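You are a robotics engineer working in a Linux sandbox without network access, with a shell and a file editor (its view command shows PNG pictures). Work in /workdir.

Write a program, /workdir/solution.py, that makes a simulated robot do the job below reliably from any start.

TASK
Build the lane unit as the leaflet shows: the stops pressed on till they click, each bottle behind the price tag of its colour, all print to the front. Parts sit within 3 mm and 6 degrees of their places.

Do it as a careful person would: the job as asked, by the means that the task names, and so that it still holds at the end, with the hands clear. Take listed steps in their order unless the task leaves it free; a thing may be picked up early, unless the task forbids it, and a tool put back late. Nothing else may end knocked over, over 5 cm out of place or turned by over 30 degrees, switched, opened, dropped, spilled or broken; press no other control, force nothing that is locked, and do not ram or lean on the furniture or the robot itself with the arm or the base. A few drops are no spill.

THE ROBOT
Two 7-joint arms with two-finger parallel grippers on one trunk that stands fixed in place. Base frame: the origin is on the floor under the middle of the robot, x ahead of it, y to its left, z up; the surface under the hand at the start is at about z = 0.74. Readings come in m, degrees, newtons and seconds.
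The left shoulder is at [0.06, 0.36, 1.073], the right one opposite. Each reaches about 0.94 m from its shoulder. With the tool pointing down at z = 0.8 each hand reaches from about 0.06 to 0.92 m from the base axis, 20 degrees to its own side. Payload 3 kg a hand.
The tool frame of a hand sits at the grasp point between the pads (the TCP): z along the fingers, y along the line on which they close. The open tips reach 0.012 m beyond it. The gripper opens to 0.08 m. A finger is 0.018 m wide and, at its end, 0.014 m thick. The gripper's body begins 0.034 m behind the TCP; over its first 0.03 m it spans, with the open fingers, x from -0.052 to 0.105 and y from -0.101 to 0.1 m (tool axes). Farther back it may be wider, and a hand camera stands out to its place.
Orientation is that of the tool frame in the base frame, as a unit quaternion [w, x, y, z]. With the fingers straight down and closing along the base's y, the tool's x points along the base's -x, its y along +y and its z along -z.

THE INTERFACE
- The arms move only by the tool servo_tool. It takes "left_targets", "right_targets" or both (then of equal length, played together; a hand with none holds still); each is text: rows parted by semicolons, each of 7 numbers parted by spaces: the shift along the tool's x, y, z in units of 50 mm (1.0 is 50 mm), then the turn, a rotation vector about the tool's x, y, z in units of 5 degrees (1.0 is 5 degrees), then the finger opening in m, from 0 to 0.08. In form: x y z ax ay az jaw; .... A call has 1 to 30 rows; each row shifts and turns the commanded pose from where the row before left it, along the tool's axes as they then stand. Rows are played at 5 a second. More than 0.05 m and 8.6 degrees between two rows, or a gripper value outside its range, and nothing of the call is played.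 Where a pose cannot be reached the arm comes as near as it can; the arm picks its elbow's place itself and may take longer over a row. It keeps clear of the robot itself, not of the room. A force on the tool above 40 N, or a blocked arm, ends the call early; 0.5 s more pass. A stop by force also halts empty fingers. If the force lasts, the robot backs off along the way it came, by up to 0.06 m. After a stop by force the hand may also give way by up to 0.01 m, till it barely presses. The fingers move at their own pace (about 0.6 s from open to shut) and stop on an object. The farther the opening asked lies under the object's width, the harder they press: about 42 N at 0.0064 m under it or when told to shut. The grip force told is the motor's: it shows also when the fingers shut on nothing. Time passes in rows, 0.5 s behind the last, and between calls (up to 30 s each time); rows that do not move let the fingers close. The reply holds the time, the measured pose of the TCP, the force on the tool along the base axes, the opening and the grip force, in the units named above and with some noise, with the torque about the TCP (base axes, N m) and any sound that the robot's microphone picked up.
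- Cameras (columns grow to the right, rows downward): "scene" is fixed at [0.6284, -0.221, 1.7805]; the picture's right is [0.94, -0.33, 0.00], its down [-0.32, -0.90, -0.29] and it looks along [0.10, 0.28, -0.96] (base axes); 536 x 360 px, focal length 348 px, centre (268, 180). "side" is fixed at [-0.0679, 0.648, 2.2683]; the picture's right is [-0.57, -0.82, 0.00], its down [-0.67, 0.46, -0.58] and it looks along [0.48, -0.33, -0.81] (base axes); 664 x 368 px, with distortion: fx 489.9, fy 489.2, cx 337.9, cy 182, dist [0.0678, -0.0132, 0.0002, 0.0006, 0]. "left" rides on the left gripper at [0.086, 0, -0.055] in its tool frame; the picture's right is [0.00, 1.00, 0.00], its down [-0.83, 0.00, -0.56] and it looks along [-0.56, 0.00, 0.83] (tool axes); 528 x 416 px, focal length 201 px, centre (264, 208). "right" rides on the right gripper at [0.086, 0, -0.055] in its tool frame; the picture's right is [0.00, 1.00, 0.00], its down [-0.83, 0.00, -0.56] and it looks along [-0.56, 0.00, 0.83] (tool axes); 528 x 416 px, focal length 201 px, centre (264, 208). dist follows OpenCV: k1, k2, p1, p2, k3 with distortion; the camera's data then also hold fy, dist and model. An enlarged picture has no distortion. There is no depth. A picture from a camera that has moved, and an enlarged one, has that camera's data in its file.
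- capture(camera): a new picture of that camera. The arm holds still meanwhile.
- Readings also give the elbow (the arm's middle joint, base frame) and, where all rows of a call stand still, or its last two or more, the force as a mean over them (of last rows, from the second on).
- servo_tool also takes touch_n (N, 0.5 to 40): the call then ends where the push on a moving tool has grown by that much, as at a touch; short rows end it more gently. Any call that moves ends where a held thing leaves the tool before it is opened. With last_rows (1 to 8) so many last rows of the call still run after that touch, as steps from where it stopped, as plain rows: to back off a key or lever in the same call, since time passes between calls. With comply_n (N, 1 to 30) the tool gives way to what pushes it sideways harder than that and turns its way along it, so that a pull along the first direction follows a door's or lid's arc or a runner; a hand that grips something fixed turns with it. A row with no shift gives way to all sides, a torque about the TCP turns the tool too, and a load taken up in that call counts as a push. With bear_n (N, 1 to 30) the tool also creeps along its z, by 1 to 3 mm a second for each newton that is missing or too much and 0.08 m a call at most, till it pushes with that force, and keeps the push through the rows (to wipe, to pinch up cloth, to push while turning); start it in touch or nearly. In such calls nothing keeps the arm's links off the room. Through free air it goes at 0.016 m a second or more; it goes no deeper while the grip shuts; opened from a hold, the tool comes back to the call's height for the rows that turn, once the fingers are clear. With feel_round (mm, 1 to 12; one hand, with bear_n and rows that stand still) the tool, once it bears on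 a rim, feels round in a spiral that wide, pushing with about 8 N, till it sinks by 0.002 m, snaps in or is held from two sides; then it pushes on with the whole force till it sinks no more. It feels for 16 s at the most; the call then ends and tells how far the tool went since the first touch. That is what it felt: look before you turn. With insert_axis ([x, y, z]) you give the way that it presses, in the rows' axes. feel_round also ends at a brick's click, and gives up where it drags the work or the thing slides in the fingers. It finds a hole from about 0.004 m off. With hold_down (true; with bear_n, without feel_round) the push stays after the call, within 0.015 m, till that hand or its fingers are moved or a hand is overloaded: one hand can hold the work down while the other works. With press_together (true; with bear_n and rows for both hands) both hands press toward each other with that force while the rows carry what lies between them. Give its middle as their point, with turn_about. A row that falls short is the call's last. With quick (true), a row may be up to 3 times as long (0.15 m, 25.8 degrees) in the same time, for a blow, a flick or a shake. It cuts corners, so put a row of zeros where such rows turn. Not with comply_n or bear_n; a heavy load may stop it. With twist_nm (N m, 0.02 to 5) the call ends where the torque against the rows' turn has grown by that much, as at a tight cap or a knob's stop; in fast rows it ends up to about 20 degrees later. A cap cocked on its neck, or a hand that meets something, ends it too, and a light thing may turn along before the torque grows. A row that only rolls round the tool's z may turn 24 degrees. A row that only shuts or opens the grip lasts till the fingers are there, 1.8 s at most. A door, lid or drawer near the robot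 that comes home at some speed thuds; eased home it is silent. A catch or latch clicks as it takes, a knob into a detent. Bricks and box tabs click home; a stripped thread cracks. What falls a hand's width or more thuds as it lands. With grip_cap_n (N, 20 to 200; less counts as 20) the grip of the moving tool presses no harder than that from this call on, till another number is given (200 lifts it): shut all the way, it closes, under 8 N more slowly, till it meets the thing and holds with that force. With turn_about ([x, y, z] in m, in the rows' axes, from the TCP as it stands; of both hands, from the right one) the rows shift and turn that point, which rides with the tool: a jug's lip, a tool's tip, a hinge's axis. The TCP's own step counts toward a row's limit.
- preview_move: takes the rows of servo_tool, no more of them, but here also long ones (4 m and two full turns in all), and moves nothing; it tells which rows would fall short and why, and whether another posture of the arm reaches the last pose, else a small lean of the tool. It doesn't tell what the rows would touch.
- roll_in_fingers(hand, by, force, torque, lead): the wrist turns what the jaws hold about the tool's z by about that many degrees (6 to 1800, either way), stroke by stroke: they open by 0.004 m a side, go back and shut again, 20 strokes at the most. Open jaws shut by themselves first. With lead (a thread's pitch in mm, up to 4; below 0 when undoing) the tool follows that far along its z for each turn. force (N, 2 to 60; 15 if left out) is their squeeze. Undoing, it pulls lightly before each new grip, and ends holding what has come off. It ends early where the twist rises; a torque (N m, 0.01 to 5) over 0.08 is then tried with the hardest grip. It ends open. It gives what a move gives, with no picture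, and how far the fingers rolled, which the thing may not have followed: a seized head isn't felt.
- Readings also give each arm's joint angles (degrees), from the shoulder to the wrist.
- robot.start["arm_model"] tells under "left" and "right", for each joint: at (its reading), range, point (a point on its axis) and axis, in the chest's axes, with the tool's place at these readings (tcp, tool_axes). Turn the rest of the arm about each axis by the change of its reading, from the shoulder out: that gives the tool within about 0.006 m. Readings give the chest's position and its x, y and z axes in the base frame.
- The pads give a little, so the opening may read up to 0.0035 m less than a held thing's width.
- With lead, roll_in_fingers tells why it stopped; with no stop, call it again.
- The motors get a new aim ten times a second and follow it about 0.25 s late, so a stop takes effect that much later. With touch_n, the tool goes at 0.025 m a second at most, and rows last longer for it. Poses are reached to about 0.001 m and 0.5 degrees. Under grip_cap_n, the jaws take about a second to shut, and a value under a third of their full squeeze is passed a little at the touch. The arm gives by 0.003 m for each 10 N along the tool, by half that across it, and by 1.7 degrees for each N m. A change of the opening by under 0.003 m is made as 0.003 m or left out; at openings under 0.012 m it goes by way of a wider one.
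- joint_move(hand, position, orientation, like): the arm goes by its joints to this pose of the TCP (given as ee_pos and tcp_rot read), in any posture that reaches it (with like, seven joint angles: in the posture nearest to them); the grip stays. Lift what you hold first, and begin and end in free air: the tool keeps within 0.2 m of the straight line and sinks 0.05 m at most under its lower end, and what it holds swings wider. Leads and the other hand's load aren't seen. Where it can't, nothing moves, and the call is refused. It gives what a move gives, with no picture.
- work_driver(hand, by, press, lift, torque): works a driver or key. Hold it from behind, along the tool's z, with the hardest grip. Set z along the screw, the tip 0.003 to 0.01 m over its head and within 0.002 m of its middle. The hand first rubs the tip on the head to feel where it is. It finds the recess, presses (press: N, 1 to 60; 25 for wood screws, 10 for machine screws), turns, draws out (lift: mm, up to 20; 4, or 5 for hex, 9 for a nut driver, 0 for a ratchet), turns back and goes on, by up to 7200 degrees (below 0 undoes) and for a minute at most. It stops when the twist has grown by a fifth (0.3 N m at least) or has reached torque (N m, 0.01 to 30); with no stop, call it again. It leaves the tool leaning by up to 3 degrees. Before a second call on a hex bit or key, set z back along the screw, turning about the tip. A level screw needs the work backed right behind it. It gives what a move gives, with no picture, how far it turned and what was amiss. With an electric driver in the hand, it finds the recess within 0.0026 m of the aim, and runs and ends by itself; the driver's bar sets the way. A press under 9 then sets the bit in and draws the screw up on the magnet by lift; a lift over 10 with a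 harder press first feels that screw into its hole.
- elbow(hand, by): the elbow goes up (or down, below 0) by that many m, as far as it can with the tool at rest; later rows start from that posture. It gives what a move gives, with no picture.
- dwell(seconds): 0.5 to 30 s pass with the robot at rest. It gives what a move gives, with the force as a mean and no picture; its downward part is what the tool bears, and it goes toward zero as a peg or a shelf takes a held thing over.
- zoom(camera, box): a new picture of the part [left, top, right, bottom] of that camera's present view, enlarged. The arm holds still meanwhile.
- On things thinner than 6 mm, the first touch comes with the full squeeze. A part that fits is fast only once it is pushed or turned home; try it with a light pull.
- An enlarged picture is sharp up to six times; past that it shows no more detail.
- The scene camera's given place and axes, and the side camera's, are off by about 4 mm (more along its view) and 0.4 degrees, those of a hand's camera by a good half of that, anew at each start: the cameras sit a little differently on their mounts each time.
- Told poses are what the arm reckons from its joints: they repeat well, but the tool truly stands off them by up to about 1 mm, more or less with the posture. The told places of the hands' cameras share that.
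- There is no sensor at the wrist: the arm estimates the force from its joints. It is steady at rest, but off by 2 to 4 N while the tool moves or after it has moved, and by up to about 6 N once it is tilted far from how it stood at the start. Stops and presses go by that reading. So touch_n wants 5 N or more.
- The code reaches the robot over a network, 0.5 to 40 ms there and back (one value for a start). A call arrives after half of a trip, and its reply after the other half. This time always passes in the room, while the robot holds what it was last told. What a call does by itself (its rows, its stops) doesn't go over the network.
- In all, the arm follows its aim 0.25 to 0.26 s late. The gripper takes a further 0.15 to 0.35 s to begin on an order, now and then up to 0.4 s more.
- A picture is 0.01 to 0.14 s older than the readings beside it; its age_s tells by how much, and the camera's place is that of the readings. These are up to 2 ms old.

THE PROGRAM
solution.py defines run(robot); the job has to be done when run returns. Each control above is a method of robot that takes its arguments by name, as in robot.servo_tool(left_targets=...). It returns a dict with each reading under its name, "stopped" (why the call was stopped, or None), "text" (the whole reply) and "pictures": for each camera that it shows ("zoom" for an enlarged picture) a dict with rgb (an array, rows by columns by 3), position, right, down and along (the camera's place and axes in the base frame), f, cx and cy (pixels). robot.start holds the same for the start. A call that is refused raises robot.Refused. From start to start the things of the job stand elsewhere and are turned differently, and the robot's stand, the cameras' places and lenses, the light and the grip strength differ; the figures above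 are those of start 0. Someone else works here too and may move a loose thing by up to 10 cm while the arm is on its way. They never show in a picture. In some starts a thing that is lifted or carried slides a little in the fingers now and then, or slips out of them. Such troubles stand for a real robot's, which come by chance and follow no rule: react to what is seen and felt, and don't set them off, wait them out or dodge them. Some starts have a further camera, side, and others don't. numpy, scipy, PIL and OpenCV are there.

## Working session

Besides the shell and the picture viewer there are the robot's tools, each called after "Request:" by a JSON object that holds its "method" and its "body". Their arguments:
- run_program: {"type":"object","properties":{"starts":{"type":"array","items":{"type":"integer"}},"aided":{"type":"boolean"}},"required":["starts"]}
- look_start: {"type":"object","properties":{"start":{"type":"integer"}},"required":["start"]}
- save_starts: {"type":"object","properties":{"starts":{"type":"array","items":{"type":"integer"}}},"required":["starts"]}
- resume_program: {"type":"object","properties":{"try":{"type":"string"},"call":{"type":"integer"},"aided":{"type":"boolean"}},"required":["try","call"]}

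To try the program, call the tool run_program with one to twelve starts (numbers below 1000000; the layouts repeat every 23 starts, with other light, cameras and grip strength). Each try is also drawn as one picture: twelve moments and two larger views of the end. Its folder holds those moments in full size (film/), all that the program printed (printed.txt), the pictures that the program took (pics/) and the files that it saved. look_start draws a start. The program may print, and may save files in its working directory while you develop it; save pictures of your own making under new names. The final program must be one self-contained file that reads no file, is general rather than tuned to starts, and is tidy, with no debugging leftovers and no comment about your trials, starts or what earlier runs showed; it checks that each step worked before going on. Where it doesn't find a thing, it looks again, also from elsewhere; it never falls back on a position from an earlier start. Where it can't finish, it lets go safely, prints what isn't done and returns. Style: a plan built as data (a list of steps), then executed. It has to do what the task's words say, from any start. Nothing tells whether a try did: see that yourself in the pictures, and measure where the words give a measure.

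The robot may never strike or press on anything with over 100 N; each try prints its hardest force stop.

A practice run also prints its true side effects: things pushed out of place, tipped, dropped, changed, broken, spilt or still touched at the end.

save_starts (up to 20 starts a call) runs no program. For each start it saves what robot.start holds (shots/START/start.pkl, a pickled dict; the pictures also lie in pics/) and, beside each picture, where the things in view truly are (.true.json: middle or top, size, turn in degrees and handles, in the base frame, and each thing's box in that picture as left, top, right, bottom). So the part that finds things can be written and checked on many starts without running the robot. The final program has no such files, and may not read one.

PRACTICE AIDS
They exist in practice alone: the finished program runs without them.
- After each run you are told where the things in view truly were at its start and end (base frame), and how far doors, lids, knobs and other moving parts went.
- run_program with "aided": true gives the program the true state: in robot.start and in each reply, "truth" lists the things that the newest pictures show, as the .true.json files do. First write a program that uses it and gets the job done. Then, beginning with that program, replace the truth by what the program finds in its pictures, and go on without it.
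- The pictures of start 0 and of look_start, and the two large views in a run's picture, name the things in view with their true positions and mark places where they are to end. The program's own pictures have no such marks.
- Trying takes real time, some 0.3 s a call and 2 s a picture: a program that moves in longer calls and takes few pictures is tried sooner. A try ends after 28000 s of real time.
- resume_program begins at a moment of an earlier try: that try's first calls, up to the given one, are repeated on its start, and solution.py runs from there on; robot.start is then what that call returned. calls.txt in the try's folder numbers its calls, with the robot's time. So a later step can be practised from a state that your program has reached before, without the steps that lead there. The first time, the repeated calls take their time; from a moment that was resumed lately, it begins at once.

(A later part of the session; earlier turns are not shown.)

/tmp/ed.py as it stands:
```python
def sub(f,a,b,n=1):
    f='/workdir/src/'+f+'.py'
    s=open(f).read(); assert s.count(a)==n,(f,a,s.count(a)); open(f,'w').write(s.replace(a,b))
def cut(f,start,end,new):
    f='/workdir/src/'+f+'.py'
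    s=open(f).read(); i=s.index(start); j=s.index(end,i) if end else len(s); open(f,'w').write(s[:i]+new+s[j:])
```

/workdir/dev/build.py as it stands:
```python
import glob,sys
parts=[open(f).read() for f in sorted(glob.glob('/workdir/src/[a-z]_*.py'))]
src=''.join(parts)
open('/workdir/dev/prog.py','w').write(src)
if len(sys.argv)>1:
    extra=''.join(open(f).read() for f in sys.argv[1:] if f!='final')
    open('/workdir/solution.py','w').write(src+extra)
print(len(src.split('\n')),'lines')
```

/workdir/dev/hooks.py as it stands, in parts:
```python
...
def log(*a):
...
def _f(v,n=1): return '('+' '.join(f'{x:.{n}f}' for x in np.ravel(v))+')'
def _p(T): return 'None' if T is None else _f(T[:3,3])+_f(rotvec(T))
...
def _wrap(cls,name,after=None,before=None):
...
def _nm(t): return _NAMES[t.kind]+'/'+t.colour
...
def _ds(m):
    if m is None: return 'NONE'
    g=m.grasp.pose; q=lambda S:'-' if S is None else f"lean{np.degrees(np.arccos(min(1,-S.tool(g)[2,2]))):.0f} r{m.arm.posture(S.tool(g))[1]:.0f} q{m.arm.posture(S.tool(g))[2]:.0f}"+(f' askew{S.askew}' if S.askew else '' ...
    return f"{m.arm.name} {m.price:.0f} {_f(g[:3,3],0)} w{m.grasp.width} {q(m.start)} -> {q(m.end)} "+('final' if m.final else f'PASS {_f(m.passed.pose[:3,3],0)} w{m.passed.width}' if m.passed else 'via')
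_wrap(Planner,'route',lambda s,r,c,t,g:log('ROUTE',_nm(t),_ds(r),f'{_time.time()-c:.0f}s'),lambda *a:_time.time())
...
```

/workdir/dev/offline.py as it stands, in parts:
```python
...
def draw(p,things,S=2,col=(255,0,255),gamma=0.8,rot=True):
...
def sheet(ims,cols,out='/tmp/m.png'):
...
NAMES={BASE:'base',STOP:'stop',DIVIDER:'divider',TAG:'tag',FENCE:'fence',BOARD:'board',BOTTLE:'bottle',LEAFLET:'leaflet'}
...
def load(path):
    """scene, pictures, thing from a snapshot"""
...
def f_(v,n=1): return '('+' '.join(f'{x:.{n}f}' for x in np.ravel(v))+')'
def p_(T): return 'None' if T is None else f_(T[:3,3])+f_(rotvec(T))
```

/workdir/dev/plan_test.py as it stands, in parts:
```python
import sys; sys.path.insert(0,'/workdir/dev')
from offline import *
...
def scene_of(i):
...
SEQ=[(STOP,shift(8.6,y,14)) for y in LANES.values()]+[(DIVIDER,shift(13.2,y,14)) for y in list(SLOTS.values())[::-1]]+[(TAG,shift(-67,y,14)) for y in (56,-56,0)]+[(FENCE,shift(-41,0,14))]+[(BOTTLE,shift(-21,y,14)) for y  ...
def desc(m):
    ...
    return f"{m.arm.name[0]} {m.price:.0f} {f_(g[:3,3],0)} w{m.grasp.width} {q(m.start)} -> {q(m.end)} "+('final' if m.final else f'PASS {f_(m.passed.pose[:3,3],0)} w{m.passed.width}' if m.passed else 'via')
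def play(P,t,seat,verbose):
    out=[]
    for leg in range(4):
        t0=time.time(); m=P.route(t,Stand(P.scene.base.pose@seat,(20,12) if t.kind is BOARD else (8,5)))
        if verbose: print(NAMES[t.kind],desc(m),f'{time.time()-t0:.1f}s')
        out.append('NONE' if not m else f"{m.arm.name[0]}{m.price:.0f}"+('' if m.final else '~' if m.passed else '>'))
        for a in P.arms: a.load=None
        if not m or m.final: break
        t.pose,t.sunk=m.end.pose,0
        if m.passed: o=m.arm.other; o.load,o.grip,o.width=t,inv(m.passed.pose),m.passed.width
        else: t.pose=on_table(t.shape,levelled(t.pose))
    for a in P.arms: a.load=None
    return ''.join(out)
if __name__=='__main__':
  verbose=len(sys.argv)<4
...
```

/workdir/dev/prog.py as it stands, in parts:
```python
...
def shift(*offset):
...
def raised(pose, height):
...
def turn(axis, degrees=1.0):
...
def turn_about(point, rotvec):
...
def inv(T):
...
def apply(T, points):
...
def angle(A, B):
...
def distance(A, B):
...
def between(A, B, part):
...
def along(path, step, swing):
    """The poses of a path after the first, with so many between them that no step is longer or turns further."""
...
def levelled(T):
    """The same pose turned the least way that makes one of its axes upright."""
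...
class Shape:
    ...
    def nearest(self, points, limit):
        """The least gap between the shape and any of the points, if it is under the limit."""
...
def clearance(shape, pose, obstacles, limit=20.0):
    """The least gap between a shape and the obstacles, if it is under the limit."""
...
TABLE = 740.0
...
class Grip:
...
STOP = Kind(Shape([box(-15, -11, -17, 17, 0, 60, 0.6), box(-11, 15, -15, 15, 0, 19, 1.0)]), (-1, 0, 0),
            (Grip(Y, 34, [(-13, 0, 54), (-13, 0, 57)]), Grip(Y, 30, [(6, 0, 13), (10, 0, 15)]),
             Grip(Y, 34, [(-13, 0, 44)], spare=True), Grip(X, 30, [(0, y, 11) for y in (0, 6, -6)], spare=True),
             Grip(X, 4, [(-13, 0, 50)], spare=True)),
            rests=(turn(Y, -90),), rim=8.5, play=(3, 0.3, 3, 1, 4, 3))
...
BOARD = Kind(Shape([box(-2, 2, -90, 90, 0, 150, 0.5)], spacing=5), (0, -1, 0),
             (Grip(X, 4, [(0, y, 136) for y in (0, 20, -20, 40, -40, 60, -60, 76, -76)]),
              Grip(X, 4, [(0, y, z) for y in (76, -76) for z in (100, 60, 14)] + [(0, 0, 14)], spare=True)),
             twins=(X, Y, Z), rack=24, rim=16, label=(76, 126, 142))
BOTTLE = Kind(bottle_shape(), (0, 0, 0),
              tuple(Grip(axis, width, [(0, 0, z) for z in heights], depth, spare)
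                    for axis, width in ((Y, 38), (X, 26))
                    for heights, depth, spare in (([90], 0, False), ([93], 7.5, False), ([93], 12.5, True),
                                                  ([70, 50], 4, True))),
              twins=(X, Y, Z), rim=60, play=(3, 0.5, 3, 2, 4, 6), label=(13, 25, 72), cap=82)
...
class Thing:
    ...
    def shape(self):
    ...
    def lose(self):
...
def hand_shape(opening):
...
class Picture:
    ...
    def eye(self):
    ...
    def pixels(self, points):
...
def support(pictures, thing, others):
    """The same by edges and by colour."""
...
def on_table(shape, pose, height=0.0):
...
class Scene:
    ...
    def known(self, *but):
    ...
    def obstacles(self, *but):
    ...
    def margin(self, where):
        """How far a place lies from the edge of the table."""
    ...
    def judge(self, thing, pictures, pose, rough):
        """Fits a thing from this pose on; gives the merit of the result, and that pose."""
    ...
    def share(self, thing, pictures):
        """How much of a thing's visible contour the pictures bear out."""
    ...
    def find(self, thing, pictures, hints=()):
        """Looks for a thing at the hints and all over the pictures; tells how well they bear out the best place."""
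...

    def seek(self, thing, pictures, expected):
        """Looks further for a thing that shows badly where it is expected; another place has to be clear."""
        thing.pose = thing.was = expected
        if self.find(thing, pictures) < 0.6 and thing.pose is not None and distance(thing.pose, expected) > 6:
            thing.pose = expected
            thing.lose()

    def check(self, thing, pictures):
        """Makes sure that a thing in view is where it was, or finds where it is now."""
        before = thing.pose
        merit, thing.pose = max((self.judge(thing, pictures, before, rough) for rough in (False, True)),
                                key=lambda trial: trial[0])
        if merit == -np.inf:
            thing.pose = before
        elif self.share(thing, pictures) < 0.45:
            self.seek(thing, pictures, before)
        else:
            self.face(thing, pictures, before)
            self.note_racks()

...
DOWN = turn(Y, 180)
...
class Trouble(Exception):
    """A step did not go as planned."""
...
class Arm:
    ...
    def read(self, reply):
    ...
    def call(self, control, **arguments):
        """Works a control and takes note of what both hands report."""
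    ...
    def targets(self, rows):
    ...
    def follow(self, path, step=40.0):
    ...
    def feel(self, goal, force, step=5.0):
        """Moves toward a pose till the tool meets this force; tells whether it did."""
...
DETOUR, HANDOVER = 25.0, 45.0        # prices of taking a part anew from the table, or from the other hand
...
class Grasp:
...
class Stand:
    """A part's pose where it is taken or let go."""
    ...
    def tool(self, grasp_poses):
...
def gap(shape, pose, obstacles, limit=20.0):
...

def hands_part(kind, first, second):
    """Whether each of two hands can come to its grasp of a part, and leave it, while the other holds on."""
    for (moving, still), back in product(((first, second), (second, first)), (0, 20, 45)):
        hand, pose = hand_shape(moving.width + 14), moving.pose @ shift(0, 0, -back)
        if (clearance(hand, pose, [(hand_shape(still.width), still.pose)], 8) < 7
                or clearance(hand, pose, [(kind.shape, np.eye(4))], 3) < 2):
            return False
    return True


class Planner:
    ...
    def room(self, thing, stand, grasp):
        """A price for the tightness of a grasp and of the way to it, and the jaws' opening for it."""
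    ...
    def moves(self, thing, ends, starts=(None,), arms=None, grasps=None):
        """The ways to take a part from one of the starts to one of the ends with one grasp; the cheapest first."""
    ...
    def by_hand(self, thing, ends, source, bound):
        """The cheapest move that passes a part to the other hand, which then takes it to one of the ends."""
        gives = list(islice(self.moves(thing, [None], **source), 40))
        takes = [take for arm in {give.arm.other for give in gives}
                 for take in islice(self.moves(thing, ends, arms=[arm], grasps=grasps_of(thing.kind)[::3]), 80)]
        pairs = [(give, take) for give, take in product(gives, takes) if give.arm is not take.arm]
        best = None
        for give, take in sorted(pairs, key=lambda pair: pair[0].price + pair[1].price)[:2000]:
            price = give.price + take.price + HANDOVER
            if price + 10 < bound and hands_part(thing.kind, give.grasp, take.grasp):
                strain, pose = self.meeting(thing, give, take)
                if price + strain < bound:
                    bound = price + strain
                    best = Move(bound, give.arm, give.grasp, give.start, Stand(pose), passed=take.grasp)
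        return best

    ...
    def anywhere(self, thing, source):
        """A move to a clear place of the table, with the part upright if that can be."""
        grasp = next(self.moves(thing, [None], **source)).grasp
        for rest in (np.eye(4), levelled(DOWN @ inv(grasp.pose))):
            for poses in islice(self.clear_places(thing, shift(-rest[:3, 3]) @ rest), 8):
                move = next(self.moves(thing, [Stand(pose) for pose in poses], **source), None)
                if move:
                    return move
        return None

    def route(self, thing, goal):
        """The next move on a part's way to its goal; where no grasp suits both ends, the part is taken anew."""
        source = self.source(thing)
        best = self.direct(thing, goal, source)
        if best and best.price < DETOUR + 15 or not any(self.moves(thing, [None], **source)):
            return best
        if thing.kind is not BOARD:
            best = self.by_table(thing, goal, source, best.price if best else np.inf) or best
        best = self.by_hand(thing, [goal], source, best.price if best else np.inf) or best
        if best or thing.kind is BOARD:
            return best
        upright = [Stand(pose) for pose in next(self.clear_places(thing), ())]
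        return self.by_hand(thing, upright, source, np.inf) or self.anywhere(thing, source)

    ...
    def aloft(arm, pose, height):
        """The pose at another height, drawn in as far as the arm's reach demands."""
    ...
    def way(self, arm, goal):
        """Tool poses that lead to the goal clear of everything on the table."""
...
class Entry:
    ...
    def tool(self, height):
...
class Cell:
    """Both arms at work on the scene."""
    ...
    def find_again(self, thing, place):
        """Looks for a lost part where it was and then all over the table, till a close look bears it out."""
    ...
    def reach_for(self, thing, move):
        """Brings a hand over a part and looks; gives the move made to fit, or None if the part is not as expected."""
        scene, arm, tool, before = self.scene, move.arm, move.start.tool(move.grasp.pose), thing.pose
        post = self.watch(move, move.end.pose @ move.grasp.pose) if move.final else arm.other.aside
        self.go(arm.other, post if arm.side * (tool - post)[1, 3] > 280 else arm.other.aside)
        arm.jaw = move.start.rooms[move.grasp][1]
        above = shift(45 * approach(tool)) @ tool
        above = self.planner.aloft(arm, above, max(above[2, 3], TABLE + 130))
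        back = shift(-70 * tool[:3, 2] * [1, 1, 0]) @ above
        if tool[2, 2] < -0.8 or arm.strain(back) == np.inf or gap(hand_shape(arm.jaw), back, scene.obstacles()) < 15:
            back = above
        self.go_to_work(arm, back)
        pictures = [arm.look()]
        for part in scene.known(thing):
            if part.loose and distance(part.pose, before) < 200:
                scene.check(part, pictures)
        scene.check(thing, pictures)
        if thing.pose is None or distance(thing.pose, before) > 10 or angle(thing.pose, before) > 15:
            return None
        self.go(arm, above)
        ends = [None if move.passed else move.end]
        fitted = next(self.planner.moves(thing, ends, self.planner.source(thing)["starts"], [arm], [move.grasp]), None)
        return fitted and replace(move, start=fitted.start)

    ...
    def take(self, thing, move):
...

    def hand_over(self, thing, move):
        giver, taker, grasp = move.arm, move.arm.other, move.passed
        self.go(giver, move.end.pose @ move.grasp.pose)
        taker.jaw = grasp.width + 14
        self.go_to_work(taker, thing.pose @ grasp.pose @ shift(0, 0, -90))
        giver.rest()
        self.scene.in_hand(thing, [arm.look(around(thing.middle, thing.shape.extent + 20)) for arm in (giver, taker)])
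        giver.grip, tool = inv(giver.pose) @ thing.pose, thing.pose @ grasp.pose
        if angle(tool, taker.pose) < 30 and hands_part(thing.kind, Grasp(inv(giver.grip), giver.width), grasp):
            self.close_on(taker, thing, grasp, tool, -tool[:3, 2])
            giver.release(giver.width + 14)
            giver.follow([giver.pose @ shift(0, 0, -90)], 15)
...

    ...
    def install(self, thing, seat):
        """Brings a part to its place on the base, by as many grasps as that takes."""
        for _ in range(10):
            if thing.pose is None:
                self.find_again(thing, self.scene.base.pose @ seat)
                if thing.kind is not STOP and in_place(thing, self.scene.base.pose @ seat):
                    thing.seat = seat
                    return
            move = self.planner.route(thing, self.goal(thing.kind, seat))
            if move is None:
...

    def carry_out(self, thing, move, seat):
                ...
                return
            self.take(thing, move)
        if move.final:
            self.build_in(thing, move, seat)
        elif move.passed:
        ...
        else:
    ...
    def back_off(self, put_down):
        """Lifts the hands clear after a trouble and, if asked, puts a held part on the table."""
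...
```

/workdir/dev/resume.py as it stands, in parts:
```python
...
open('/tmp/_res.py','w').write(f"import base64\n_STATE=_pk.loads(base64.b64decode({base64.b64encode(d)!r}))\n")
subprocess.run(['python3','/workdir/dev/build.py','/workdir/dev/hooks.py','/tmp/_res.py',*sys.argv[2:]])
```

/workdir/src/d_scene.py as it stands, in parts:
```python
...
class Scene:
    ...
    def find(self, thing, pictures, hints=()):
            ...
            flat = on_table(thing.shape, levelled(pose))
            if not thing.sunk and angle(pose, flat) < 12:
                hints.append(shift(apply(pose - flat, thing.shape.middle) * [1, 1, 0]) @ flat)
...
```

```bash
cd /workdir && cat > /tmp/e6.py <<'E'
exec(open('/tmp/ed.py').read())
cut('d_scene','    def seek(self','    def check(','''    def seek(self, thing, pictures, expected):
        """Looks further for a thing that shows badly where it is expected; unless it is there, it counts as lost."""
        thing.pose = thing.was = expected
        if self.find(thing, pictures) and distance(thing.pose, expected) > 6:
            thing.pose = expected
            thing.lose()

''')
sub('g_cell','''        for _ in range(10):
            if thing.pose is None:
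''','''        for _ in range(10):
            for other in self.scene.parts:
                if other is not thing and other.pose is None and other.was is not None:
                    with suppress(Trouble):
                        self.find_again(other, self.scene.base.pose @ seat)
            if thing.pose is None:
''')
sub('g_cell','''        for part in scene.known(thing):
            if part.loose and distance(part.pose, before) < 200:
                scene.check(part, pictures)
        scene.check(thing, pictures)
        if thing.pose is None or distance(thing.pose, before) > 10 or angle(thing.pose, before) > 15:
            return None
''','''        near = [part for part in scene.known(thing) if part.loose and distance(part.pose, before) < 200] + [thing]
        for part in near:
            scene.check(part, pictures)
        if any(part.pose is None for part in near) or distance(thing.pose, before) > 10 or angle(thing.pose, before) > 15:
            return None
''')
E
python3 /tmp/e6.py; python3 dev/build.py dev/hooks.py
cat > dev/fuzz.py <<'E'
import sys; sys.path.insert(0,'/workdir/dev')
from plan_test import *
from multiprocessing import Pool
Arm.can_follow=lambda s,p:True
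def drop(t,pose,obst,rng):
    sh=t.shape; com=np.array([-3.5,0,17.]) if t.kind is STOP else sh.middle
    near=[(s,T) for s,T in obst if s.nearest(apply(inv(T),apply(pose,sh.middle)[None]*[1,1,0]+[0,0,TABLE+20]),300)<sh.extent+70]
    g=lambda T:gap(sh,T,near,8)
    while g(pose)<0.2: pose=raised(pose,5)
    while (d:=g(pose))>0.25: pose=raised(pose,-max(d-0.2,0.1))
    for size,n in ((6,250),(3,350),(1.2,300),(0.5,150)):
        for _ in range(n):
            s=rng.normal(0,size,6)*rng.random(); s[2]*=0.3; s[5]*=0.4; c=apply(pose,com)
            T=turn_about(c,s[3:]*40/sh.extent)@pose
            T=shift(s[0]*.3,s[1]*.3,-abs(s[2]))@T
            if apply(T,sh.corners)[:,2].min()<TABLE+0.05: T=on_table(sh,T,0.05)
            if apply(T,com)[2]<c[2]-0.04*np.linalg.norm(s[:2])*.3 and g(T)>0: pose=T
    flat=on_table(sh,levelled(pose))
    if angle(flat,pose)<4 and abs(flat[2,3]-pose[2,3])<3: pose=flat
    return pose
def make(seed):
    rng=np.random.default_rng(seed); i=seed%23
    S,arms=scene_of(i); P=Planner(S,arms); k=rng.integers(len(SEQ)-1)
    for j,(kind,seat) in enumerate(SEQ[:k+1]):
        c=[p for p in S.parts if p.kind is kind and p.seat is None and p.pose is not None]
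        if not c:
            if j==k: return None
            continue
        t=min(c,key=lambda p:distance(p.pose,S.base.pose))
        if j<k: t.seat=seat; t.sunk=0
    goal=Stand(S.base.pose@seat,(8,5)); m=P.route(t,goal)
    if not m or m.passed: return None
    a=m.arm; a.other.pose=a.other.aside; a.load,a.grip,a.width,a.jaw,a.opening=t,inv(m.grasp.pose),m.grasp.width,0,m.grasp.width
    a.pose=raised(m.start.tool(m.grasp.pose),20+kind.rack); t.sunk=0
    try: path=[a.pose]*3+P.way(a,raised(m.end.pose@m.grasp.pose,kind.rim+35))
    except Blocked: return None
    path+=[path[-1]]*2
    pose=path[rng.integers(len(path))]@a.grip; h=pose[2,3]-TABLE; a.load=None; a.pose=a.aside
    pose=shift(*rng.normal(0,5+0.2*h,2),0)@turn_about(apply(pose,t.shape.middle),rng.normal(0,rng.choice([10,40,90]),3))@pose
    pose=drop(t,pose,S.obstacles(t),rng)
    return seed,i,k,[(p.pose,p.seat,p.sunk) for p in S.parts],S.parts.index(t),pose
def restore(case):
    seed,i,k,parts,n,pose=case; S,arms=scene_of(i)
    for p,v in zip(S.parts,parts): p.pose,p.seat,p.sunk=v
    t=S.parts[n]; t.pose=t.was=pose
    for a in arms: a.pose=a.aside
    return S,Planner(S,arms),t,SEQ[k][1]
def test(case):
    S,P,t,seat=restore(case); t0=time.time(); info=f"{case[0]} {NAMES[t.kind]} at{f_(t.middle-S.base.pose[:3,3],0)} up{f_(t.pose[2,:3],2)} {'rest' if t.resting else 'odd'} r{min(np.linalg.norm((t.middle-a.shoulder)[:2]) for a in P.arms):.0f}"
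    r=play(P,t,seat,False)
    return NAMES[t.kind],'NONE' not in r and r[-1] not in '~>',info,r,time.time()-t0
if __name__=='__main__':
    if sys.argv[1]=='make':
        R=[r for r in Pool(2).map(make,range(int(sys.argv[2])),4) if r]; pickle.dump(R,open('/workdir/dev/cases.pkl','wb')); print(len(R))
    else:
        C=pickle.load(open('/workdir/dev/cases.pkl','rb'))
        if sys.argv[1]=='failed': bad=pickle.load(open('/tmp/bad.pkl','rb')); C=[c for c in C if c[0] in bad]
        R=Pool(2).map(test,C,2)
        for n in sorted({r[0] for r in R}):
            r=[x for x in R if x[0]==n]; print(n,sum(x[1] for x in r),'of',len(r),'max time',round(max(x[4] for x in r)))
            for x in r:
                if not x[1]: print('    ',x[2],x[3])
        if sys.argv[1]=='all': pickle.dump([c[0] for c,r in zip(C,R) if not r[1]],open('/tmp/bad.pkl','wb'))
E
export OMP_NUM_THREADS=1 OPENBLAS_NUM_THREADS=1; time python3 dev/fuzz.py make 300
```

```text
1902 lines
300
real	2m47.485s
user	5m31.818s
sys	0m0.219s
```

```bash
cd /workdir && export OMP_NUM_THREADS=1 OPENBLAS_NUM_THREADS=1; time python3 dev/fuzz.py all
```

```text
bottle 49 of 66 max time 2
     3 bottle at(54 -185 15) up(0.95 -0.32 -0.00) odd r807 NONE
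     7 bottle at(36 -146 13) up(1.00 -0.00 0.00) rest r786 NONE
     15 bottle at(51 -135 13) up(-1.00 -0.00 0.00) rest r789 NONE
     18 bottle at(16 -202 19) up(-0.49 0.87 -0.00) odd r766 NONE
     33 bottle at(28 -216 19) up(-0.52 -0.85 0.00) odd r758 NONE
     45 bottle at(-17 -136 18) up(-0.65 0.76 -0.00) odd r740 NONE
     59 bottle at(67 50 71) up(0.88 -0.42 0.21) odd r814 NONE
     66 bottle at(-44 -18 63) up(-1.00 0.00 0.00) odd r717 NONE
     89 bottle at(-17 -131 13) up(1.00 -0.09 -0.00) odd r763 NONE
     96 bottle at(15 22 81) up(0.05 -0.91 -0.41) odd r796 NONE
     161 bottle at(153 -106 51) up(-0.00 0.00 1.00) rest r928 NONE
     169 bottle at(2 -148 13) up(-1.00 0.00 0.00) rest r738 NONE
     192 bottle at(45 -1 81) up(-0.39 0.92 -0.00) odd r831 NONE
     240 bottle at(33 -120 19) up(-0.50 -0.87 -0.00) odd r793 NONE
     245 bottle at(117 -217 14) up(-0.99 0.16 -0.00) odd r834 NONE
     263 bottle at(117 -145 13) up(1.00 0.08 0.00) odd r864 NONE
     292 bottle at(29 -59 81) up(-0.17 0.99 -0.00) odd r814 NONE
divider 49 of 75 max time 3
     9 divider at(12 -8 73) up(-0.19 0.98 -0.01) odd r778 NONE
     24 divider at(-72 228 23) up(0.00 -0.76 0.65) odd r647 NONE
     36 divider at(-103 280 16) up(0.14 0.95 -0.28) odd r603 NONE
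     38 divider at(-52 115 15) up(-0.00 0.85 0.53) odd r698 NONE
     62 divider at(-31 147 2) up(-0.00 -1.00 -0.00) rest r694 NONE
     68 divider at(-20 223 12) up(-0.00 0.91 -0.41) odd r691 NONE
     118 divider at(37 29 34) up(-0.05 1.00 0.04) odd r777 NONE
     121 divider at(-52 -7 26) up(0.03 1.00 0.07) odd r720 NONE
     126 divider at(-99 273 28) up(0.00 -0.46 0.89) odd r607 NONE
     131 divider at(-10 151 10) up(-0.04 -0.96 -0.28) odd r713 NONE
     135 divider at(-31 162 6) up(-0.00 0.99 -0.15) odd r682 NONE
     141 divider at(54 20 33) up(-0.05 -1.00 0.02) odd r796 NONE
     180 divider at(-40 -16 26) up(-0.00 -1.00 0.00) odd r720 NONE
     185 divider at(-100 219 30) up(-0.00 -0.78 0.63) odd r622 NONE
     188 divider at(-126 279 16) up(0.07 0.95 -0.30) odd r585 NONE
     190 divider at(2 132 9) up(0.09 -0.97 -0.23) odd r759 NONE
     203 divider at(25 10 50) up(-0.46 -0.69 -0.56) odd r771 NONE
     221 divider at(-63 181 27) up(0.00 0.53 0.85) odd r655 NONE
     222 divider at(-39 237 15) up(0.07 0.92 0.39) odd r677 NONE
     227 divider at(-35 147 2) up(0.00 -1.00 -0.00) rest r680 NONE
     241 divider at(-89 364 11) up(-0.00 0.93 0.37) odd r618 NONE
     250 divider at(-106 295 32) up(-0.15 0.65 0.74) odd r600 NONE
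     275 divider at(32 -99 23) up(-0.38 0.92 -0.11) odd r800 NONE
     280 divider at(38 34 46) up(0.22 -0.42 0.88) odd r811 NONE
     286 divider at(-55 157 5) up(0.02 -0.99 -0.13) odd r667 NONE
     288 divider at(26 -36 35) up(-0.02 -0.99 0.13) odd r800 NONE
fence 21 of 28 max time 3
     17 fence at(-148 13 4) up(0.99 0.00 -0.10) odd r610 NONE
     53 fence at(22 307 31) up(-0.64 -0.11 0.76) odd r726 NONE
     130 fence at(-30 172 24) up(-0.73 -0.11 0.68) odd r701 NONE
     134 fence at(-140 23 8) up(0.95 -0.00 0.32) odd r612 NONE
     204 fence at(-51 173 12) up(0.86 0.01 0.51) odd r660 NONE
     217 fence at(-164 21 4) up(-0.99 -0.00 0.12) odd r613 NONE
     282 fence at(-181 122 14) up(-0.75 0.00 0.66) odd r598 NONE
stop 55 of 60 max time 3
     69 stop at(-15 32 21) up(-0.85 0.03 -0.53) odd r727 NONE
     114 stop at(-29 -84 31) up(-0.56 0.79 -0.27) odd r750 NONE
     191 stop at(-5 12 37) up(0.89 0.44 -0.09) odd r761 NONE
     231 stop at(4 -159 19) up(-0.30 0.95 0.00) odd r737 NONE
     294 stop at(-16 -56 36) up(-0.36 0.93 -0.01) odd r758 NONE
tag 56 of 71 max time 3
     28 tag at(-65 -3 26) up(-1.00 0.03 0.07) odd r713 NONE
     75 tag at(-2 -358 13) up(0.91 0.15 0.40) odd r705 NONE
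     76 tag at(-29 73 40) up(-0.04 0.16 -0.99) odd r716 NONE
     87 tag at(-48 -142 4) up(-1.00 0.00 0.00) rest r730 NONE
     127 tag at(-56 -203 7) up(-0.99 -0.10 -0.09) odd r668 NONE
     140 tag at(-22 -134 4) up(-1.00 0.00 0.00) rest r737 NONE
     153 tag at(-61 9 28) up(0.74 -0.00 0.68) odd r733 NONE
     178 tag at(-110 41 4) up(1.00 -0.00 -0.00) rest r634 NONE
     193 tag at(-53 -139 4) up(-1.00 0.00 0.00) rest r674 NONE
     229 tag at(-58 57 27) up(-1.00 0.04 0.06) odd r694 NONE
     235 tag at(-40 -153 7) up(-0.99 -0.04 -0.17) odd r713 NONE
     236 tag at(-42 58 28) up(1.00 -0.00 -0.00) odd r751 NONE
     249 tag at(-29 -0 25) up(0.90 0.01 0.43) odd r724 NONE
     268 tag at(-73 0 26) up(-1.00 -0.01 0.01) odd r727 NONE
     270 tag at(6 -234 11) up(0.93 0.37 0.00) odd r746 NONE
real	1m19.388s
user	2m36.580s
sys	0m0.241s
```

```bash
cd /workdir && cat > /tmp/e7.py <<'E'
exec(open('/tmp/ed.py').read())
sub('b_parts','''             Grip(Y, 34, [(-13, 0, 44)], spare=True), Grip(X, 30, [(0, y, 11) for y in (0, 6, -6)], spare=True),
             Grip(X, 4, [(-13, 0, 50)], spare=True)),''','''             *(Grip(Y, 34, [(-13, 0, z) for z in (44, 33, 22, 10)], depth, True) for depth in (0, 7)),
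             Grip(X, 30, [(0, y, 11) for y in (0, 6, -6)], spare=True), Grip(X, 4, [(-13, 0, 50)], spare=True),
             Grip(Z, 60, [(-13, 0, 30)], 4, True)),''')
sub('b_parts','([70, 50], 4, True))),','([70, 50, 30, 12], 4, True), ([70, 50, 30, 12], 9, True))),')
sub('f_plan','''def hands_part(kind, first, second):''','''def hands_part(kind, first, second, least):''')
sub('f_plan','still.pose)], 8) < 7','still.pose)], 8) < least')
sub('f_plan','hands_part(thing.kind, give.grasp, take.grasp)','hands_part(thing.kind, give.grasp, take.grasp, 7)')
sub('g_cell','Grasp(inv(giver.grip), giver.width), grasp):','Grasp(inv(giver.grip), giver.width), grasp, 3):')
sub('f_plan','''        for rest in (np.eye(4), levelled(DOWN @ inv(grasp.pose))):
''','''        for rest, height in ((np.eye(4), 0), (levelled(DOWN @ inv(grasp.pose)), 4)):
''')
sub('f_plan','[Stand(pose) for pose in poses], **source), None)','[Stand(raised(pose, height)) for pose in poses], **source), None)')
sub('f_plan','''        if best and best.price < DETOUR + 15 or not any(self.moves(thing, [None], **source)):
            return best
''','''        if best and best.price < DETOUR + 15:
            return best
        if not any(self.moves(thing, [None], **source)):
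            return self.drag(thing) if "starts" in source else None
''')
sub('f_plan','''    def route(self, thing, goal):''','''    def drag(self, thing):
        """A move in which the finger tips bear on a part that no grasp fits, and draw it to where it has room."""
        shape, others, ends = thing.shape, self.scene.obstacles(thing), []
        for heading in range(0, 360, 20):
            snag = 0.0
            for length in range(15, 121, 15):
                pose = shift(apply(turn(Z, heading), length * X)) @ thing.pose
                snag = max(snag, -clearance(shape, raised(pose, 1.5), others, 0))
                flat = on_table(shape, levelled(pose @ shift(shape.middle)) @ shift(-shape.middle))
                middle = apply(flat, shape.middle)
                crowding = sum(70 - other.nearest(apply(inv(at) @ raised(flat, 25), shape.corners), 70) for other, at in others)
                far = min(np.linalg.norm(middle - arm.shoulder) for arm in self.arms)
                if length > 20 and self.scene.margin(middle) > 40 + shape.extent / 2:
                    ends.append(Stand(pose, (0,), 25 * snag + crowding / 8 + max(0, far - 850) / 2 + length / 30))
        points, normals = shape.skin
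        tops = apply(thing.pose, points[normals @ thing.pose[2, :3] > 0.5])
        touches = []
        while len(tops) and len(touches) < 400:
            prices = np.linalg.norm((tops - thing.middle)[:, :2], axis=1) / 8 - (tops - thing.middle)[:, 2] / 2
            top = tops[prices.argmin()]
            touches += [Grasp(inv(thing.pose) @ shift(top) @ turn(Z, yaw) @ turn(Y, lean) @ DOWN
                              @ shift(-9 * np.sign(lean), 0, -12), 0, prices.min())
                        for yaw, lean in product(range(0, 360, 20), (0, -25, -45))]
            tops = tops[np.linalg.norm(tops - top, axis=1) > 15]
        for move in islice(self.moves(thing, ends, [Stand(thing.pose, (0,))], grasps=touches), 200):
            course = along([stand.tool(move.grasp.pose) for stand in (move.start, move.end)], 10, 5)
            if all(gap(hand_shape(12), pose, others, 3) > 2 for pose in course):
                return move
        return None

    def route(self, thing, goal):''')
E
python3 /tmp/e7.py; python3 dev/build.py
python3 - <<'E'
s=open('/workdir/dev/plan_test.py').read()
s=s.replace("for leg in range(4):","for leg in range(7):")
s=s.replace("""+('' if m.final else '~' if m.passed else '>'))""","""+('' if m.final else '~' if m.passed else '>' if m.grasp.width else f'D{f_((m.end.pose-m.start.pose)[:2,3],0)}>'))""")
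s=s.replace("""        else: t.pose=on_table(t.shape,levelled(t.pose))""","""        elif not m.grasp.width: t.pose=DROP[0](t,t.pose,P.scene.obstacles(t),np.random.default_rng(leg))
        else: t.pose=on_table(t.shape,levelled(t.pose))""")
s=s.replace("def play(","DROP=[None]\ndef play(")
open('/workdir/dev/plan_test.py','w').write(s)
s=open('/workdir/dev/fuzz.py').read()
s=s.replace("def make(","DROP[0]=drop\ndef make(").replace("if not x[1]: print","if not x[1] or sys.argv[2:]: print")
open('/workdir/dev/fuzz.py','w').write(s)
E
export OMP_NUM_THREADS=1 OPENBLAS_NUM_THREADS=1; time python3 dev/fuzz.py failed v
```

```text
1935 lines
bottle 17 of 17 max time 2
     3 bottle at(54 -185 15) up(0.95 -0.32 -0.00) odd r807 r19D(5 -30)>r75~l0
     7 bottle at(36 -146 13) up(1.00 -0.00 0.00) rest r786 r96~l1
     15 bottle at(51 -135 13) up(-1.00 -0.00 0.00) rest r789 r12D(13 -74)>r73~l2
     18 bottle at(16 -202 19) up(-0.49 0.87 -0.00) odd r766 r5D(34 -29)>r4D(15 -26)>r4D(-15 26)>r24
     33 bottle at(28 -216 19) up(-0.52 -0.85 0.00) odd r758 r2D(45 -78)>r84~l1
     45 bottle at(-17 -136 18) up(-0.65 0.76 -0.00) odd r740 r7D(-113 -41)>r17
     59 bottle at(67 50 71) up(0.88 -0.42 0.21) odd r814 l72>l1
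     66 bottle at(-44 -18 63) up(-1.00 0.00 0.00) odd r717 l12D(-105 0)>l33
     89 bottle at(-17 -131 13) up(1.00 -0.09 -0.00) odd r763 r19D(-120 0)>r42>l0
     96 bottle at(15 22 81) up(0.05 -0.91 -0.41) odd r796 l84~r5
     161 bottle at(153 -106 51) up(-0.00 0.00 1.00) rest r928 r11D(-92 -77)>r14
     169 bottle at(2 -148 13) up(-1.00 0.00 0.00) rest r738 r16D(56 -21)>r90~l7
     192 bottle at(45 -1 81) up(-0.39 0.92 -0.00) odd r831 r37D(21 -118)>r39
     240 bottle at(33 -120 19) up(-0.50 -0.87 -0.00) odd r793 r12D(30 -52)>r39
     245 bottle at(117 -217 14) up(-0.99 0.16 -0.00) odd r834 r5D(-38 -65)>r79~l2
     263 bottle at(117 -145 13) up(1.00 0.08 0.00) odd r864 r31D(-52 -91)>r76~l0
     292 bottle at(29 -59 81) up(-0.17 0.99 -0.00) odd r814 r36D(60 -104)>r3D(-30 -52)>r100~l1
divider 22 of 26 max time 5
     9 divider at(12 -8 73) up(-0.19 0.98 -0.01) odd r778 r29>l97~r9
     24 divider at(-72 228 23) up(0.00 -0.76 0.65) odd r647 l17D(-30 0)>l23D(-30 0)>l22D(30 0)>l23D(-30 0)>l27D(30 0)>l23D(-30 0)>l28D(30 0)>
     36 divider at(-103 280 16) up(0.14 0.95 -0.28) odd r603 l35D(-30 0)>l35D(30 0)>l34D(-30 0)>l34D(30 0)>l35D(-30 0)>l35D(-30 0)>l114~
     38 divider at(-52 115 15) up(-0.00 0.85 0.53) odd r698 l14D(-70 26)>l8D(-30 -52)>l91~r9
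     62 divider at(-31 147 2) up(-0.00 -1.00 -0.00) rest r694 l17D(-120 0)>l10D(-5 -30)>r110~l9
     68 divider at(-20 223 12) up(-0.00 0.91 -0.41) odd r691 l33D(-15 -26)>l33D(-22 -39)>l32>r100~l9
     118 divider at(37 29 34) up(-0.05 1.00 0.04) odd r777 l36D(10 59)>l38D(-23 19)>l29D(-105 0)>l94~r28>l2
     121 divider at(-52 -7 26) up(0.03 1.00 0.07) odd r720 r9D(-105 0)>l94~r9
     126 divider at(-99 273 28) up(0.00 -0.46 0.89) odd r607 l30D(-30 0)>l48D(30 0)>l32D(-30 0)>l26D(-30 0)>l96~r31>l5
     131 divider at(-10 151 10) up(-0.04 -0.96 -0.28) odd r713 l86D(-28 -10)>l40D(28 10)>l58D(-28 -10)>l31D(-28 -10)>l16D(-45 0)>l97~r31>
     135 divider at(-31 162 6) up(-0.00 0.99 -0.15) odd r682 l16D(-113 -41)>l87~r28>l1
     141 divider at(54 20 33) up(-0.05 -1.00 0.02) odd r796 l43D(10 59)>l33>r111~l9
     180 divider at(-40 -16 26) up(-0.00 -1.00 0.00) odd r720 l8D(-113 41)>l96~r14
     185 divider at(-100 219 30) up(-0.00 -0.78 0.63) odd r622 l14D(-52 -91)>l102~r13
     188 divider at(-126 279 16) up(0.07 0.95 -0.30) odd r585 l31D(-30 0)>l67D(16 -89)>l10D(18 -103)>l98~r16
     190 divider at(2 132 9) up(0.09 -0.97 -0.23) odd r759 l20D(-120 0)>l8D(-30 -52)>l100~r13
     203 divider at(25 10 50) up(-0.46 -0.69 -0.56) odd r771 l44D(5 30)>l35D(-5 30)>l36D(-5 30)>l113~r20
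     221 divider at(-63 181 27) up(0.00 0.53 0.85) odd r655 l0D(-92 -77)>l108~r22
     222 divider at(-39 237 15) up(0.07 0.92 0.39) odd r677 l32D(5 -30)>l37D(-8 -44)>l38D(8 44)>l40D(-5 -30)>l38D(5 30)>l40D(-5 -30)>l38D(5 30)>
     227 divider at(-35 147 2) up(0.00 -1.00 -0.00) rest r680 l17D(-120 0)>l9D(10 -59)>l98~r31>l2
     241 divider at(-89 364 11) up(-0.00 0.93 0.37) odd r618 l1D(-18 103)>l86~r30>l2
     250 divider at(-106 295 32) up(-0.15 0.65 0.74) odd r600 l21D(-45 0)>l100~r28>l2
     275 divider at(32 -99 23) up(-0.38 0.92 -0.11) odd r800 r110D(-42 -15)>r31>l95~r9
     280 divider at(38 34 46) up(0.22 -0.42 0.88) odd r811 l74D(5 30)>l61D(5 30)>l33>r95~l9
     286 divider at(-55 157 5) up(0.02 -0.99 -0.13) odd r667 l14D(-99 -36)>l95~r14
     288 divider at(26 -36 35) up(-0.02 -0.99 0.13) odd r800 r48D(13 -74)>r130~l23
fence 7 of 7 max time 3
     17 fence at(-148 13 4) up(0.99 0.00 -0.10) odd r610 l14D(15 -26)>r106~l8
     53 fence at(22 307 31) up(-0.64 -0.11 0.76) odd r726 l9D(-52 91)>l7D(-21 118)>l96~r12
     130 fence at(-30 172 24) up(-0.73 -0.11 0.68) odd r701 l24D(16 89)>l27D(-5 30)>l26D(5 30)>l26D(-5 30)>l90~r8
     134 fence at(-140 23 8) up(0.95 -0.00 0.32) odd r612 l12D(5 30)>l104~r17
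     204 fence at(-51 173 12) up(0.86 0.01 0.51) odd r660 l81D(-23 -19)>l55D(-23 -19)>l13D(-34 -29)>r98~l11
     217 fence at(-164 21 4) up(-0.99 -0.00 0.12) odd r613 l38D(38 65)>r99~l10
     282 fence at(-181 122 14) up(-0.75 0.00 0.66) odd r598 l43D(42 15)>l99D(22 39)>l87~r8
stop 5 of 5 max time 4
     69 stop at(-15 32 21) up(-0.85 0.03 -0.53) odd r727 l93~r21
     114 stop at(-29 -84 31) up(-0.56 0.79 -0.27) odd r750 r16>r48>r5
     191 stop at(-5 12 37) up(0.89 0.44 -0.09) odd r761 l55D(-113 -41)>l42>l4
     231 stop at(4 -159 19) up(-0.30 0.95 0.00) odd r737 r7D(-113 41)>l75~r2
     294 stop at(-16 -56 36) up(-0.36 0.93 -0.01) odd r758 l17>l25
tag 13 of 15 max time 11
     28 tag at(-65 -3 26) up(-1.00 0.03 0.07) odd r713 l3D(-105 0)>r86~l1
     75 tag at(-2 -358 13) up(0.91 0.15 0.40) odd r705 r9D(80 67)>r26>r97~l4
     76 tag at(-29 73 40) up(-0.04 0.16 -0.99) odd r716 l49D(-120 0)>l85~r5
     87 tag at(-48 -142 4) up(-1.00 0.00 0.00) rest r730 r2D(-80 -67)>r88~l1
     127 tag at(-56 -203 7) up(-0.99 -0.10 -0.09) odd r668 r1D(-85 -31)>r86~l1
     140 tag at(-22 -134 4) up(-1.00 0.00 0.00) rest r737 r10D(-113 -41)>r84~l1
     153 tag at(-61 9 28) up(0.74 -0.00 0.68) odd r733 l57D(-99 36)>r94~l1
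     178 tag at(-110 41 4) up(1.00 -0.00 -0.00) rest r634 l1D(-60 0)>r89~l3
     193 tag at(-53 -139 4) up(-1.00 0.00 0.00) rest r674 r2D(-99 -36)>r101~l19
     229 tag at(-58 57 27) up(-1.00 0.04 0.06) odd r694 l3D(-113 -41)>r87~l1
     235 tag at(-40 -153 7) up(-0.99 -0.04 -0.17) odd r713 r2D(-99 -36)>r84~l1
     236 tag at(-42 58 28) up(1.00 -0.00 -0.00) odd r751 l6D(-120 0)>r82~l3
     249 tag at(-29 -0 25) up(0.90 0.01 0.43) odd r724 l84D(-120 0)>l20>l20>l20>l20>l20>l20>
     268 tag at(-73 0 26) up(-1.00 -0.01 0.01) odd r727 r4D(-92 -77)>r83~l1
     270 tag at(6 -234 11) up(0.93 0.37 0.00) odd r746 r67D(-5 -30)>r28D(38 -65)>r27D(23 -19)>r33D(-30 0)>r26D(30 0)>r33D(-30 0)>r26D(30 0)>
real	1m8.036s
user	2m14.018s
sys	0m0.116s
```

```bash
cd /workdir && cat > /tmp/e8.py <<'E'
exec(open('/tmp/ed.py').read())
sub('g_cell','''    def hand_over(self''','''    def drag(self, thing, move):
        """Bears on a part with the finger tips and draws it along; it has to be looked for afterwards."""
        arm, tool = move.arm, move.start.tool(move.grasp.pose)
        arm.follow([raised(tool, 15)], 15)
        if arm.feel(raised(tool, -10), 6):
            rows = arm.rows([arm.pose, shift((move.end.pose - move.start.pose)[:3, 3]) @ arm.pose], 5)
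            arm.play(np.vstack([np.zeros((3, 6)), rows]), bear_n=6, insert_axis=list(-arm.pose[2, :3]))
        arm.follow([self.planner.aloft(arm, arm.pose, arm.pose[2, 3] + 70)], 15)
        thing.pose = between(move.start.pose, move.end.pose, 0.7)
        thing.lose()

    def hand_over(self''')
sub('g_cell','''                return
            self.take(thing, move)
''','''                return
            if not move.grasp.width:
                return self.drag(thing, move)
            self.take(thing, move)
''')
E
python3 /tmp/e8.py
cat > dev/drops.py <<'E'

# ---- practice only: let parts go at random moments of the carry
_RNG=[None]; _DROPPED=set(); _ARMED=[None]; _RATE=0.6
def _tk(s,r,c,thing,move):
    if _RNG[0] is None: _RNG[0]=np.random.default_rng(int(abs(thing.pose[0,3])*1000))
    _ARMED[0]=None
    if thing not in _DROPPED and thing.kind is not BOARD and _RNG[0].random()<_RATE:
        _DROPPED.add(thing); _ARMED[0]=_RNG[0].choice([0,_RNG[0].random(),_RNG[0].random(),_RNG[0].random(),1])
_wrap(Cell,'take',_tk)
_fo=Arm.follow
def _follow(s,path,step=40.0):
    if s.load and _ARMED[0] is not None:
        rows=s.rows([s.pose,*path],step)[:26]; k=int(_ARMED[0]*len(rows)); _ARMED[0]=None
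        rows=np.vstack([np.zeros((2,6)),rows,np.zeros((3,6))]); key=s.name+'_targets'
        a=s.targets(rows[:k+1])[key]; s.jaw=s.width+6; b=s.targets(rows[k+1:k+4])[key]
        t=s.load; s.load=None; s.call(s.robot.servo_tool,**{key:a+';'+b}); t.pose=s.pose@s.grip
        log('DROPPED',_nm(t),_p(t.pose)); t.lose(); raise Trouble('dropped on purpose')
    return _fo(s,path,step)
Arm.follow=_follow
_SKIP=Counter(); _un=undone
def undone(cell,plan): return [s for s in _un(cell,plan) if _SKIP[id(s.seat)]<5]
_in2=Cell.install
def _install2(cell,thing,seat):
    try: return _in2(cell,thing,seat)
    except Trouble:
        _SKIP[id(seat)]+=1
        if _SKIP[id(seat)]==5:
            log('TROUBLE GIVEN UP',_nm(thing),_p(thing.pose)); thing.was=None
            with suppress(Trouble): cell.back_off(True)
        raise
Cell.install=_install2
E
python3 - <<'E'
s=open('/workdir/dev/hooks.py').read()
s=s.replace("if m.passed else 'via')","if m.passed else 'via' if m.grasp.width else 'DRAG '+_f((m.end.pose-m.start.pose)[:2,3],0))")
open('/workdir/dev/hooks.py','w').write(s)
E
ls runs/018_start8/state* runs/018_start17/state* | tr '\n' ' '; dev/lg 018_start8 | grep -B3 -A6 -m1 'NONE' | cut -c1-170;  dev/lg 018_start17 | grep -B3 -A6 -m1 'NONE' | cut -c1-170
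```

```text
runs/018_start17/state014.pkl runs/018_start17/state048.pkl runs/018_start17/state077.pkl runs/018_start17/state102.pkl runs/018_start17/state134.pkl runs/018_start17/state164.pkl runs/018_start17/state193.pkl runs/018_start17/state226.pkl runs/018_start17/state253.pkl runs/018_start17/state266.pkl runs/018_start17/state313.pkl runs/018_start17/state360.pkl runs/018_start17/state377.pkl runs/018_start17/state412.pkl runs/018_start17/state436.pkl runs/018_start17/state467.pkl runs/018_start17/state479.pkl runs/018_start17/state491.pkl runs/018_start17/state503.pkl runs/018_start17/state513.pkl runs/018_start17/state523.pkl runs/018_start17/state533.pkl runs/018_start17/state543.pkl runs/018_start8/state014.pkl runs/018_start8/state066.pkl runs/018_start8/state108.pkl runs/018_start8/state132.pkl runs/018_start8/state164.pkl runs/018_start8/state193.pkl runs/018_start8/state215.pkl runs/018_start8/state248.pkl runs/018_start8/state285.pkl runs/018_start8/state317.pkl runs/018_start8/state350.pkl runs/018_start8/state406.pkl runs/018_start8/state437.pkl runs/018_start8/state465.pkl runs/018_start8/state479.pkl runs/018_start8/state491.pkl runs/018_start8/state503.pkl runs/018_start8/state515.pkl runs/018_start8/state527.pkl runs/018_start8/state539.pkl runs/018_start8/state551.pkl [479] ===== yellow bottle 974s
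[488] find bottle/yellow sup 0.76 e 0.66 len 16.5 (893.6 -340.0 749.5)(100.9 -48.3 103.6)  ODD 4s TRUTH d(0.4 -0.3 -4.3) yaw 45.0 tilt 90
[491] find bottle/yellow sup 0.80 e 0.71 len 5.5 (890.9 -340.8 753.5)(103.3 -51.5 105.2)  ODD 2s TRUTH d(-1.4 -0.1 -1.9) yaw 45.0 tilt 90
[491] ROUTE bottle/yellow NONE 0s
[491] TROUBLE no grasp suits the part
[491] ===== yellow bottle 990s
[500] find bottle/yellow sup 0.76 e 0.65 len 16.4 (893.3 -339.8 749.2)(100.3 -49.8 104.7)  ODD 5s TRUTH d(0.0 -0.3 -4.4) yaw 45.0 tilt 90
[503] find bottle/yellow sup 0.79 e 0.69 len 5.5 (890.8 -341.0 753.3)(103.3 -51.4 105.1)  ODD 1s TRUTH d(-1.5 -0.3 -2.0) yaw 45.0 tilt 90
[503] ROUTE bottle/yellow NONE 0s
[503] TROUBLE no grasp suits the part
[479] ===== green bottle 998s
[488] find bottle/green sup 0.62 e 0.53 len 21.9 (931.0 -163.8 758.0)(87.1 26.1 19.1)  ODD 5s TRUTH d(-0.4 -1.4 -1.3) yaw -155.0 tilt 90
[491] find bottle/green sup 0.67 e 0.60 len 8.5 (930.8 -163.5 758.2)(87.4 25.7 19.7)  ODD 1s TRUTH d(-0.4 -1.1 -1.2) yaw -155.0 tilt 90
[491] ROUTE bottle/green NONE 0s
[491] TROUBLE no grasp suits the part
[491] ===== green bottle 1013s
[500] find bottle/green sup 0.61 e 0.53 len 22.2 (930.3 -164.0 758.5)(87.3 26.0 19.6)  ODD 3s TRUTH d(-0.8 -1.5 -0.9) yaw -155.0 tilt 90
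[503] find bottle/green sup 0.67 e 0.59 len 8.5 (931.0 -163.4 758.2)(87.3 25.6 19.7)  ODD 1s TRUTH d(-0.3 -1.0 -1.2) yaw -155.0 tilt 90
[503] ROUTE bottle/green NONE 0s
[503] TROUBLE no grasp suits the part
```

```bash
cd /workdir && sed -i 's/if not thing.sunk and angle(pose, flat) < 12:/if not thing.sunk and angle(pose, flat) < 30:/' src/d_scene.py && python3 dev/build.py && cat > /tmp/t18.py <<'E'
import sys; sys.path.insert(0,'/workdir/dev')
from plan_test import *
for run,n in (('018_start8',488),('018_start17',488),('018_start20',119)):
    S,pics,t=load(f'/workdir/runs/{run}/s{n:03d}_find.pkl')
    sh=S.find(t,pics); print(sh,p_(t.pose),t.resting,f_(t.pose[2,:3],2),f_(t.middle))
    _,arms=scene_of(int(run.split('start')[1])); P=Planner(S,arms)
    m=P.route(t,Stand(S.base.pose@shift(-21 if t.kind is BOTTLE else 8.6,0,14),(8,5))); print(desc(m), m and f_((m.end.pose-m.start.pose)[:3,3]))
E
python3 /tmp/t18.py
```

```text
1948 lines
0.7614807955344153 (893.6 -340.0 749.5)(100.9 -48.3 103.6) False (0.99 -0.10 -0.02) (929.4 -376.3 748.7)
r 12 (21 7 13) w0 lean25 r687 q0 -> lean25 r601 q-8 via (-91.9 -77.1 0.0)
0.6153658195541403 (931.0 -163.8 758.0)(87.1 26.1 19.1) False (-0.08 1.00 -0.01) (955.6 -208.4 757.7)
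NONE None
0.785374659943661 (647.3 177.2 762.2)(94.6 91.6 -52.8) False (-0.84 -0.02 -0.54) (646.0 152.0 746.0)
l 84 (-13 0 22) w34 lean3 r550 q-72 -> lean46 r474 q-40 PASS (-13 0 57) w34 (-45.1 -196.6 194.3)
```

```bash
cd /workdir && cat > /tmp/t19.py <<'E'
import sys; sys.path.insert(0,'/workdir/dev')
from plan_test import *
for run,n in (('018_start8',488),('018_start17',488)):
    S,pics,t=load(f'/workdir/runs/{run}/s{n:03d}_find.pkl')
    sh=S.find(t,pics); pose=t.pose
    flat=on_table(t.shape,levelled(pose)); flat=shift(apply(pose - flat, t.shape.middle) * [1, 1, 0]) @ flat
    for p,r in ((pose,False),(flat,False),(flat,True)):
        m,_=S.judge(t,pics,p,r); print(round(m),round(S.share(t,pics),2),f_(t.middle),f_(t.pose[2,:3],2),t.resting,support(pics,t,S.known(t)).round())
    if run.endswith('8'):
        ims=[]
        for p in pics:
            im=draw(p,[t],4,rot=False); u=(p.pixels(t.middle)*4).astype(int)
            ims.append(np.pad(im,((300,300),(300,300),(0,0)))[u[1]+50:u[1]+550,u[0]+50:u[0]+550][::-1,::-1])
        sheet(ims,3)
E
python3 /tmp/t19.py
```

```text
331 0.76 (929.4 -376.3 748.7) (0.99 -0.11 -0.02) False [698. 919.]
107 0.41 (927.6 -376.3 753.0) (1.00 0.00 0.00) True [386. 931.]
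117 0.43 (927.3 -376.6 753.0) (1.00 0.00 0.00) True [396. 931.]
386 0.62 (955.6 -208.4 757.7) (-0.08 1.00 -0.01) False [ 753. 1224.]
268 0.52 (955.5 -208.5 759.0) (-0.00 1.00 0.00) True [ 633. 1216.]
269 0.52 (955.5 -208.5 759.0) (-0.00 1.00 0.00) True [ 634. 1216.]
```

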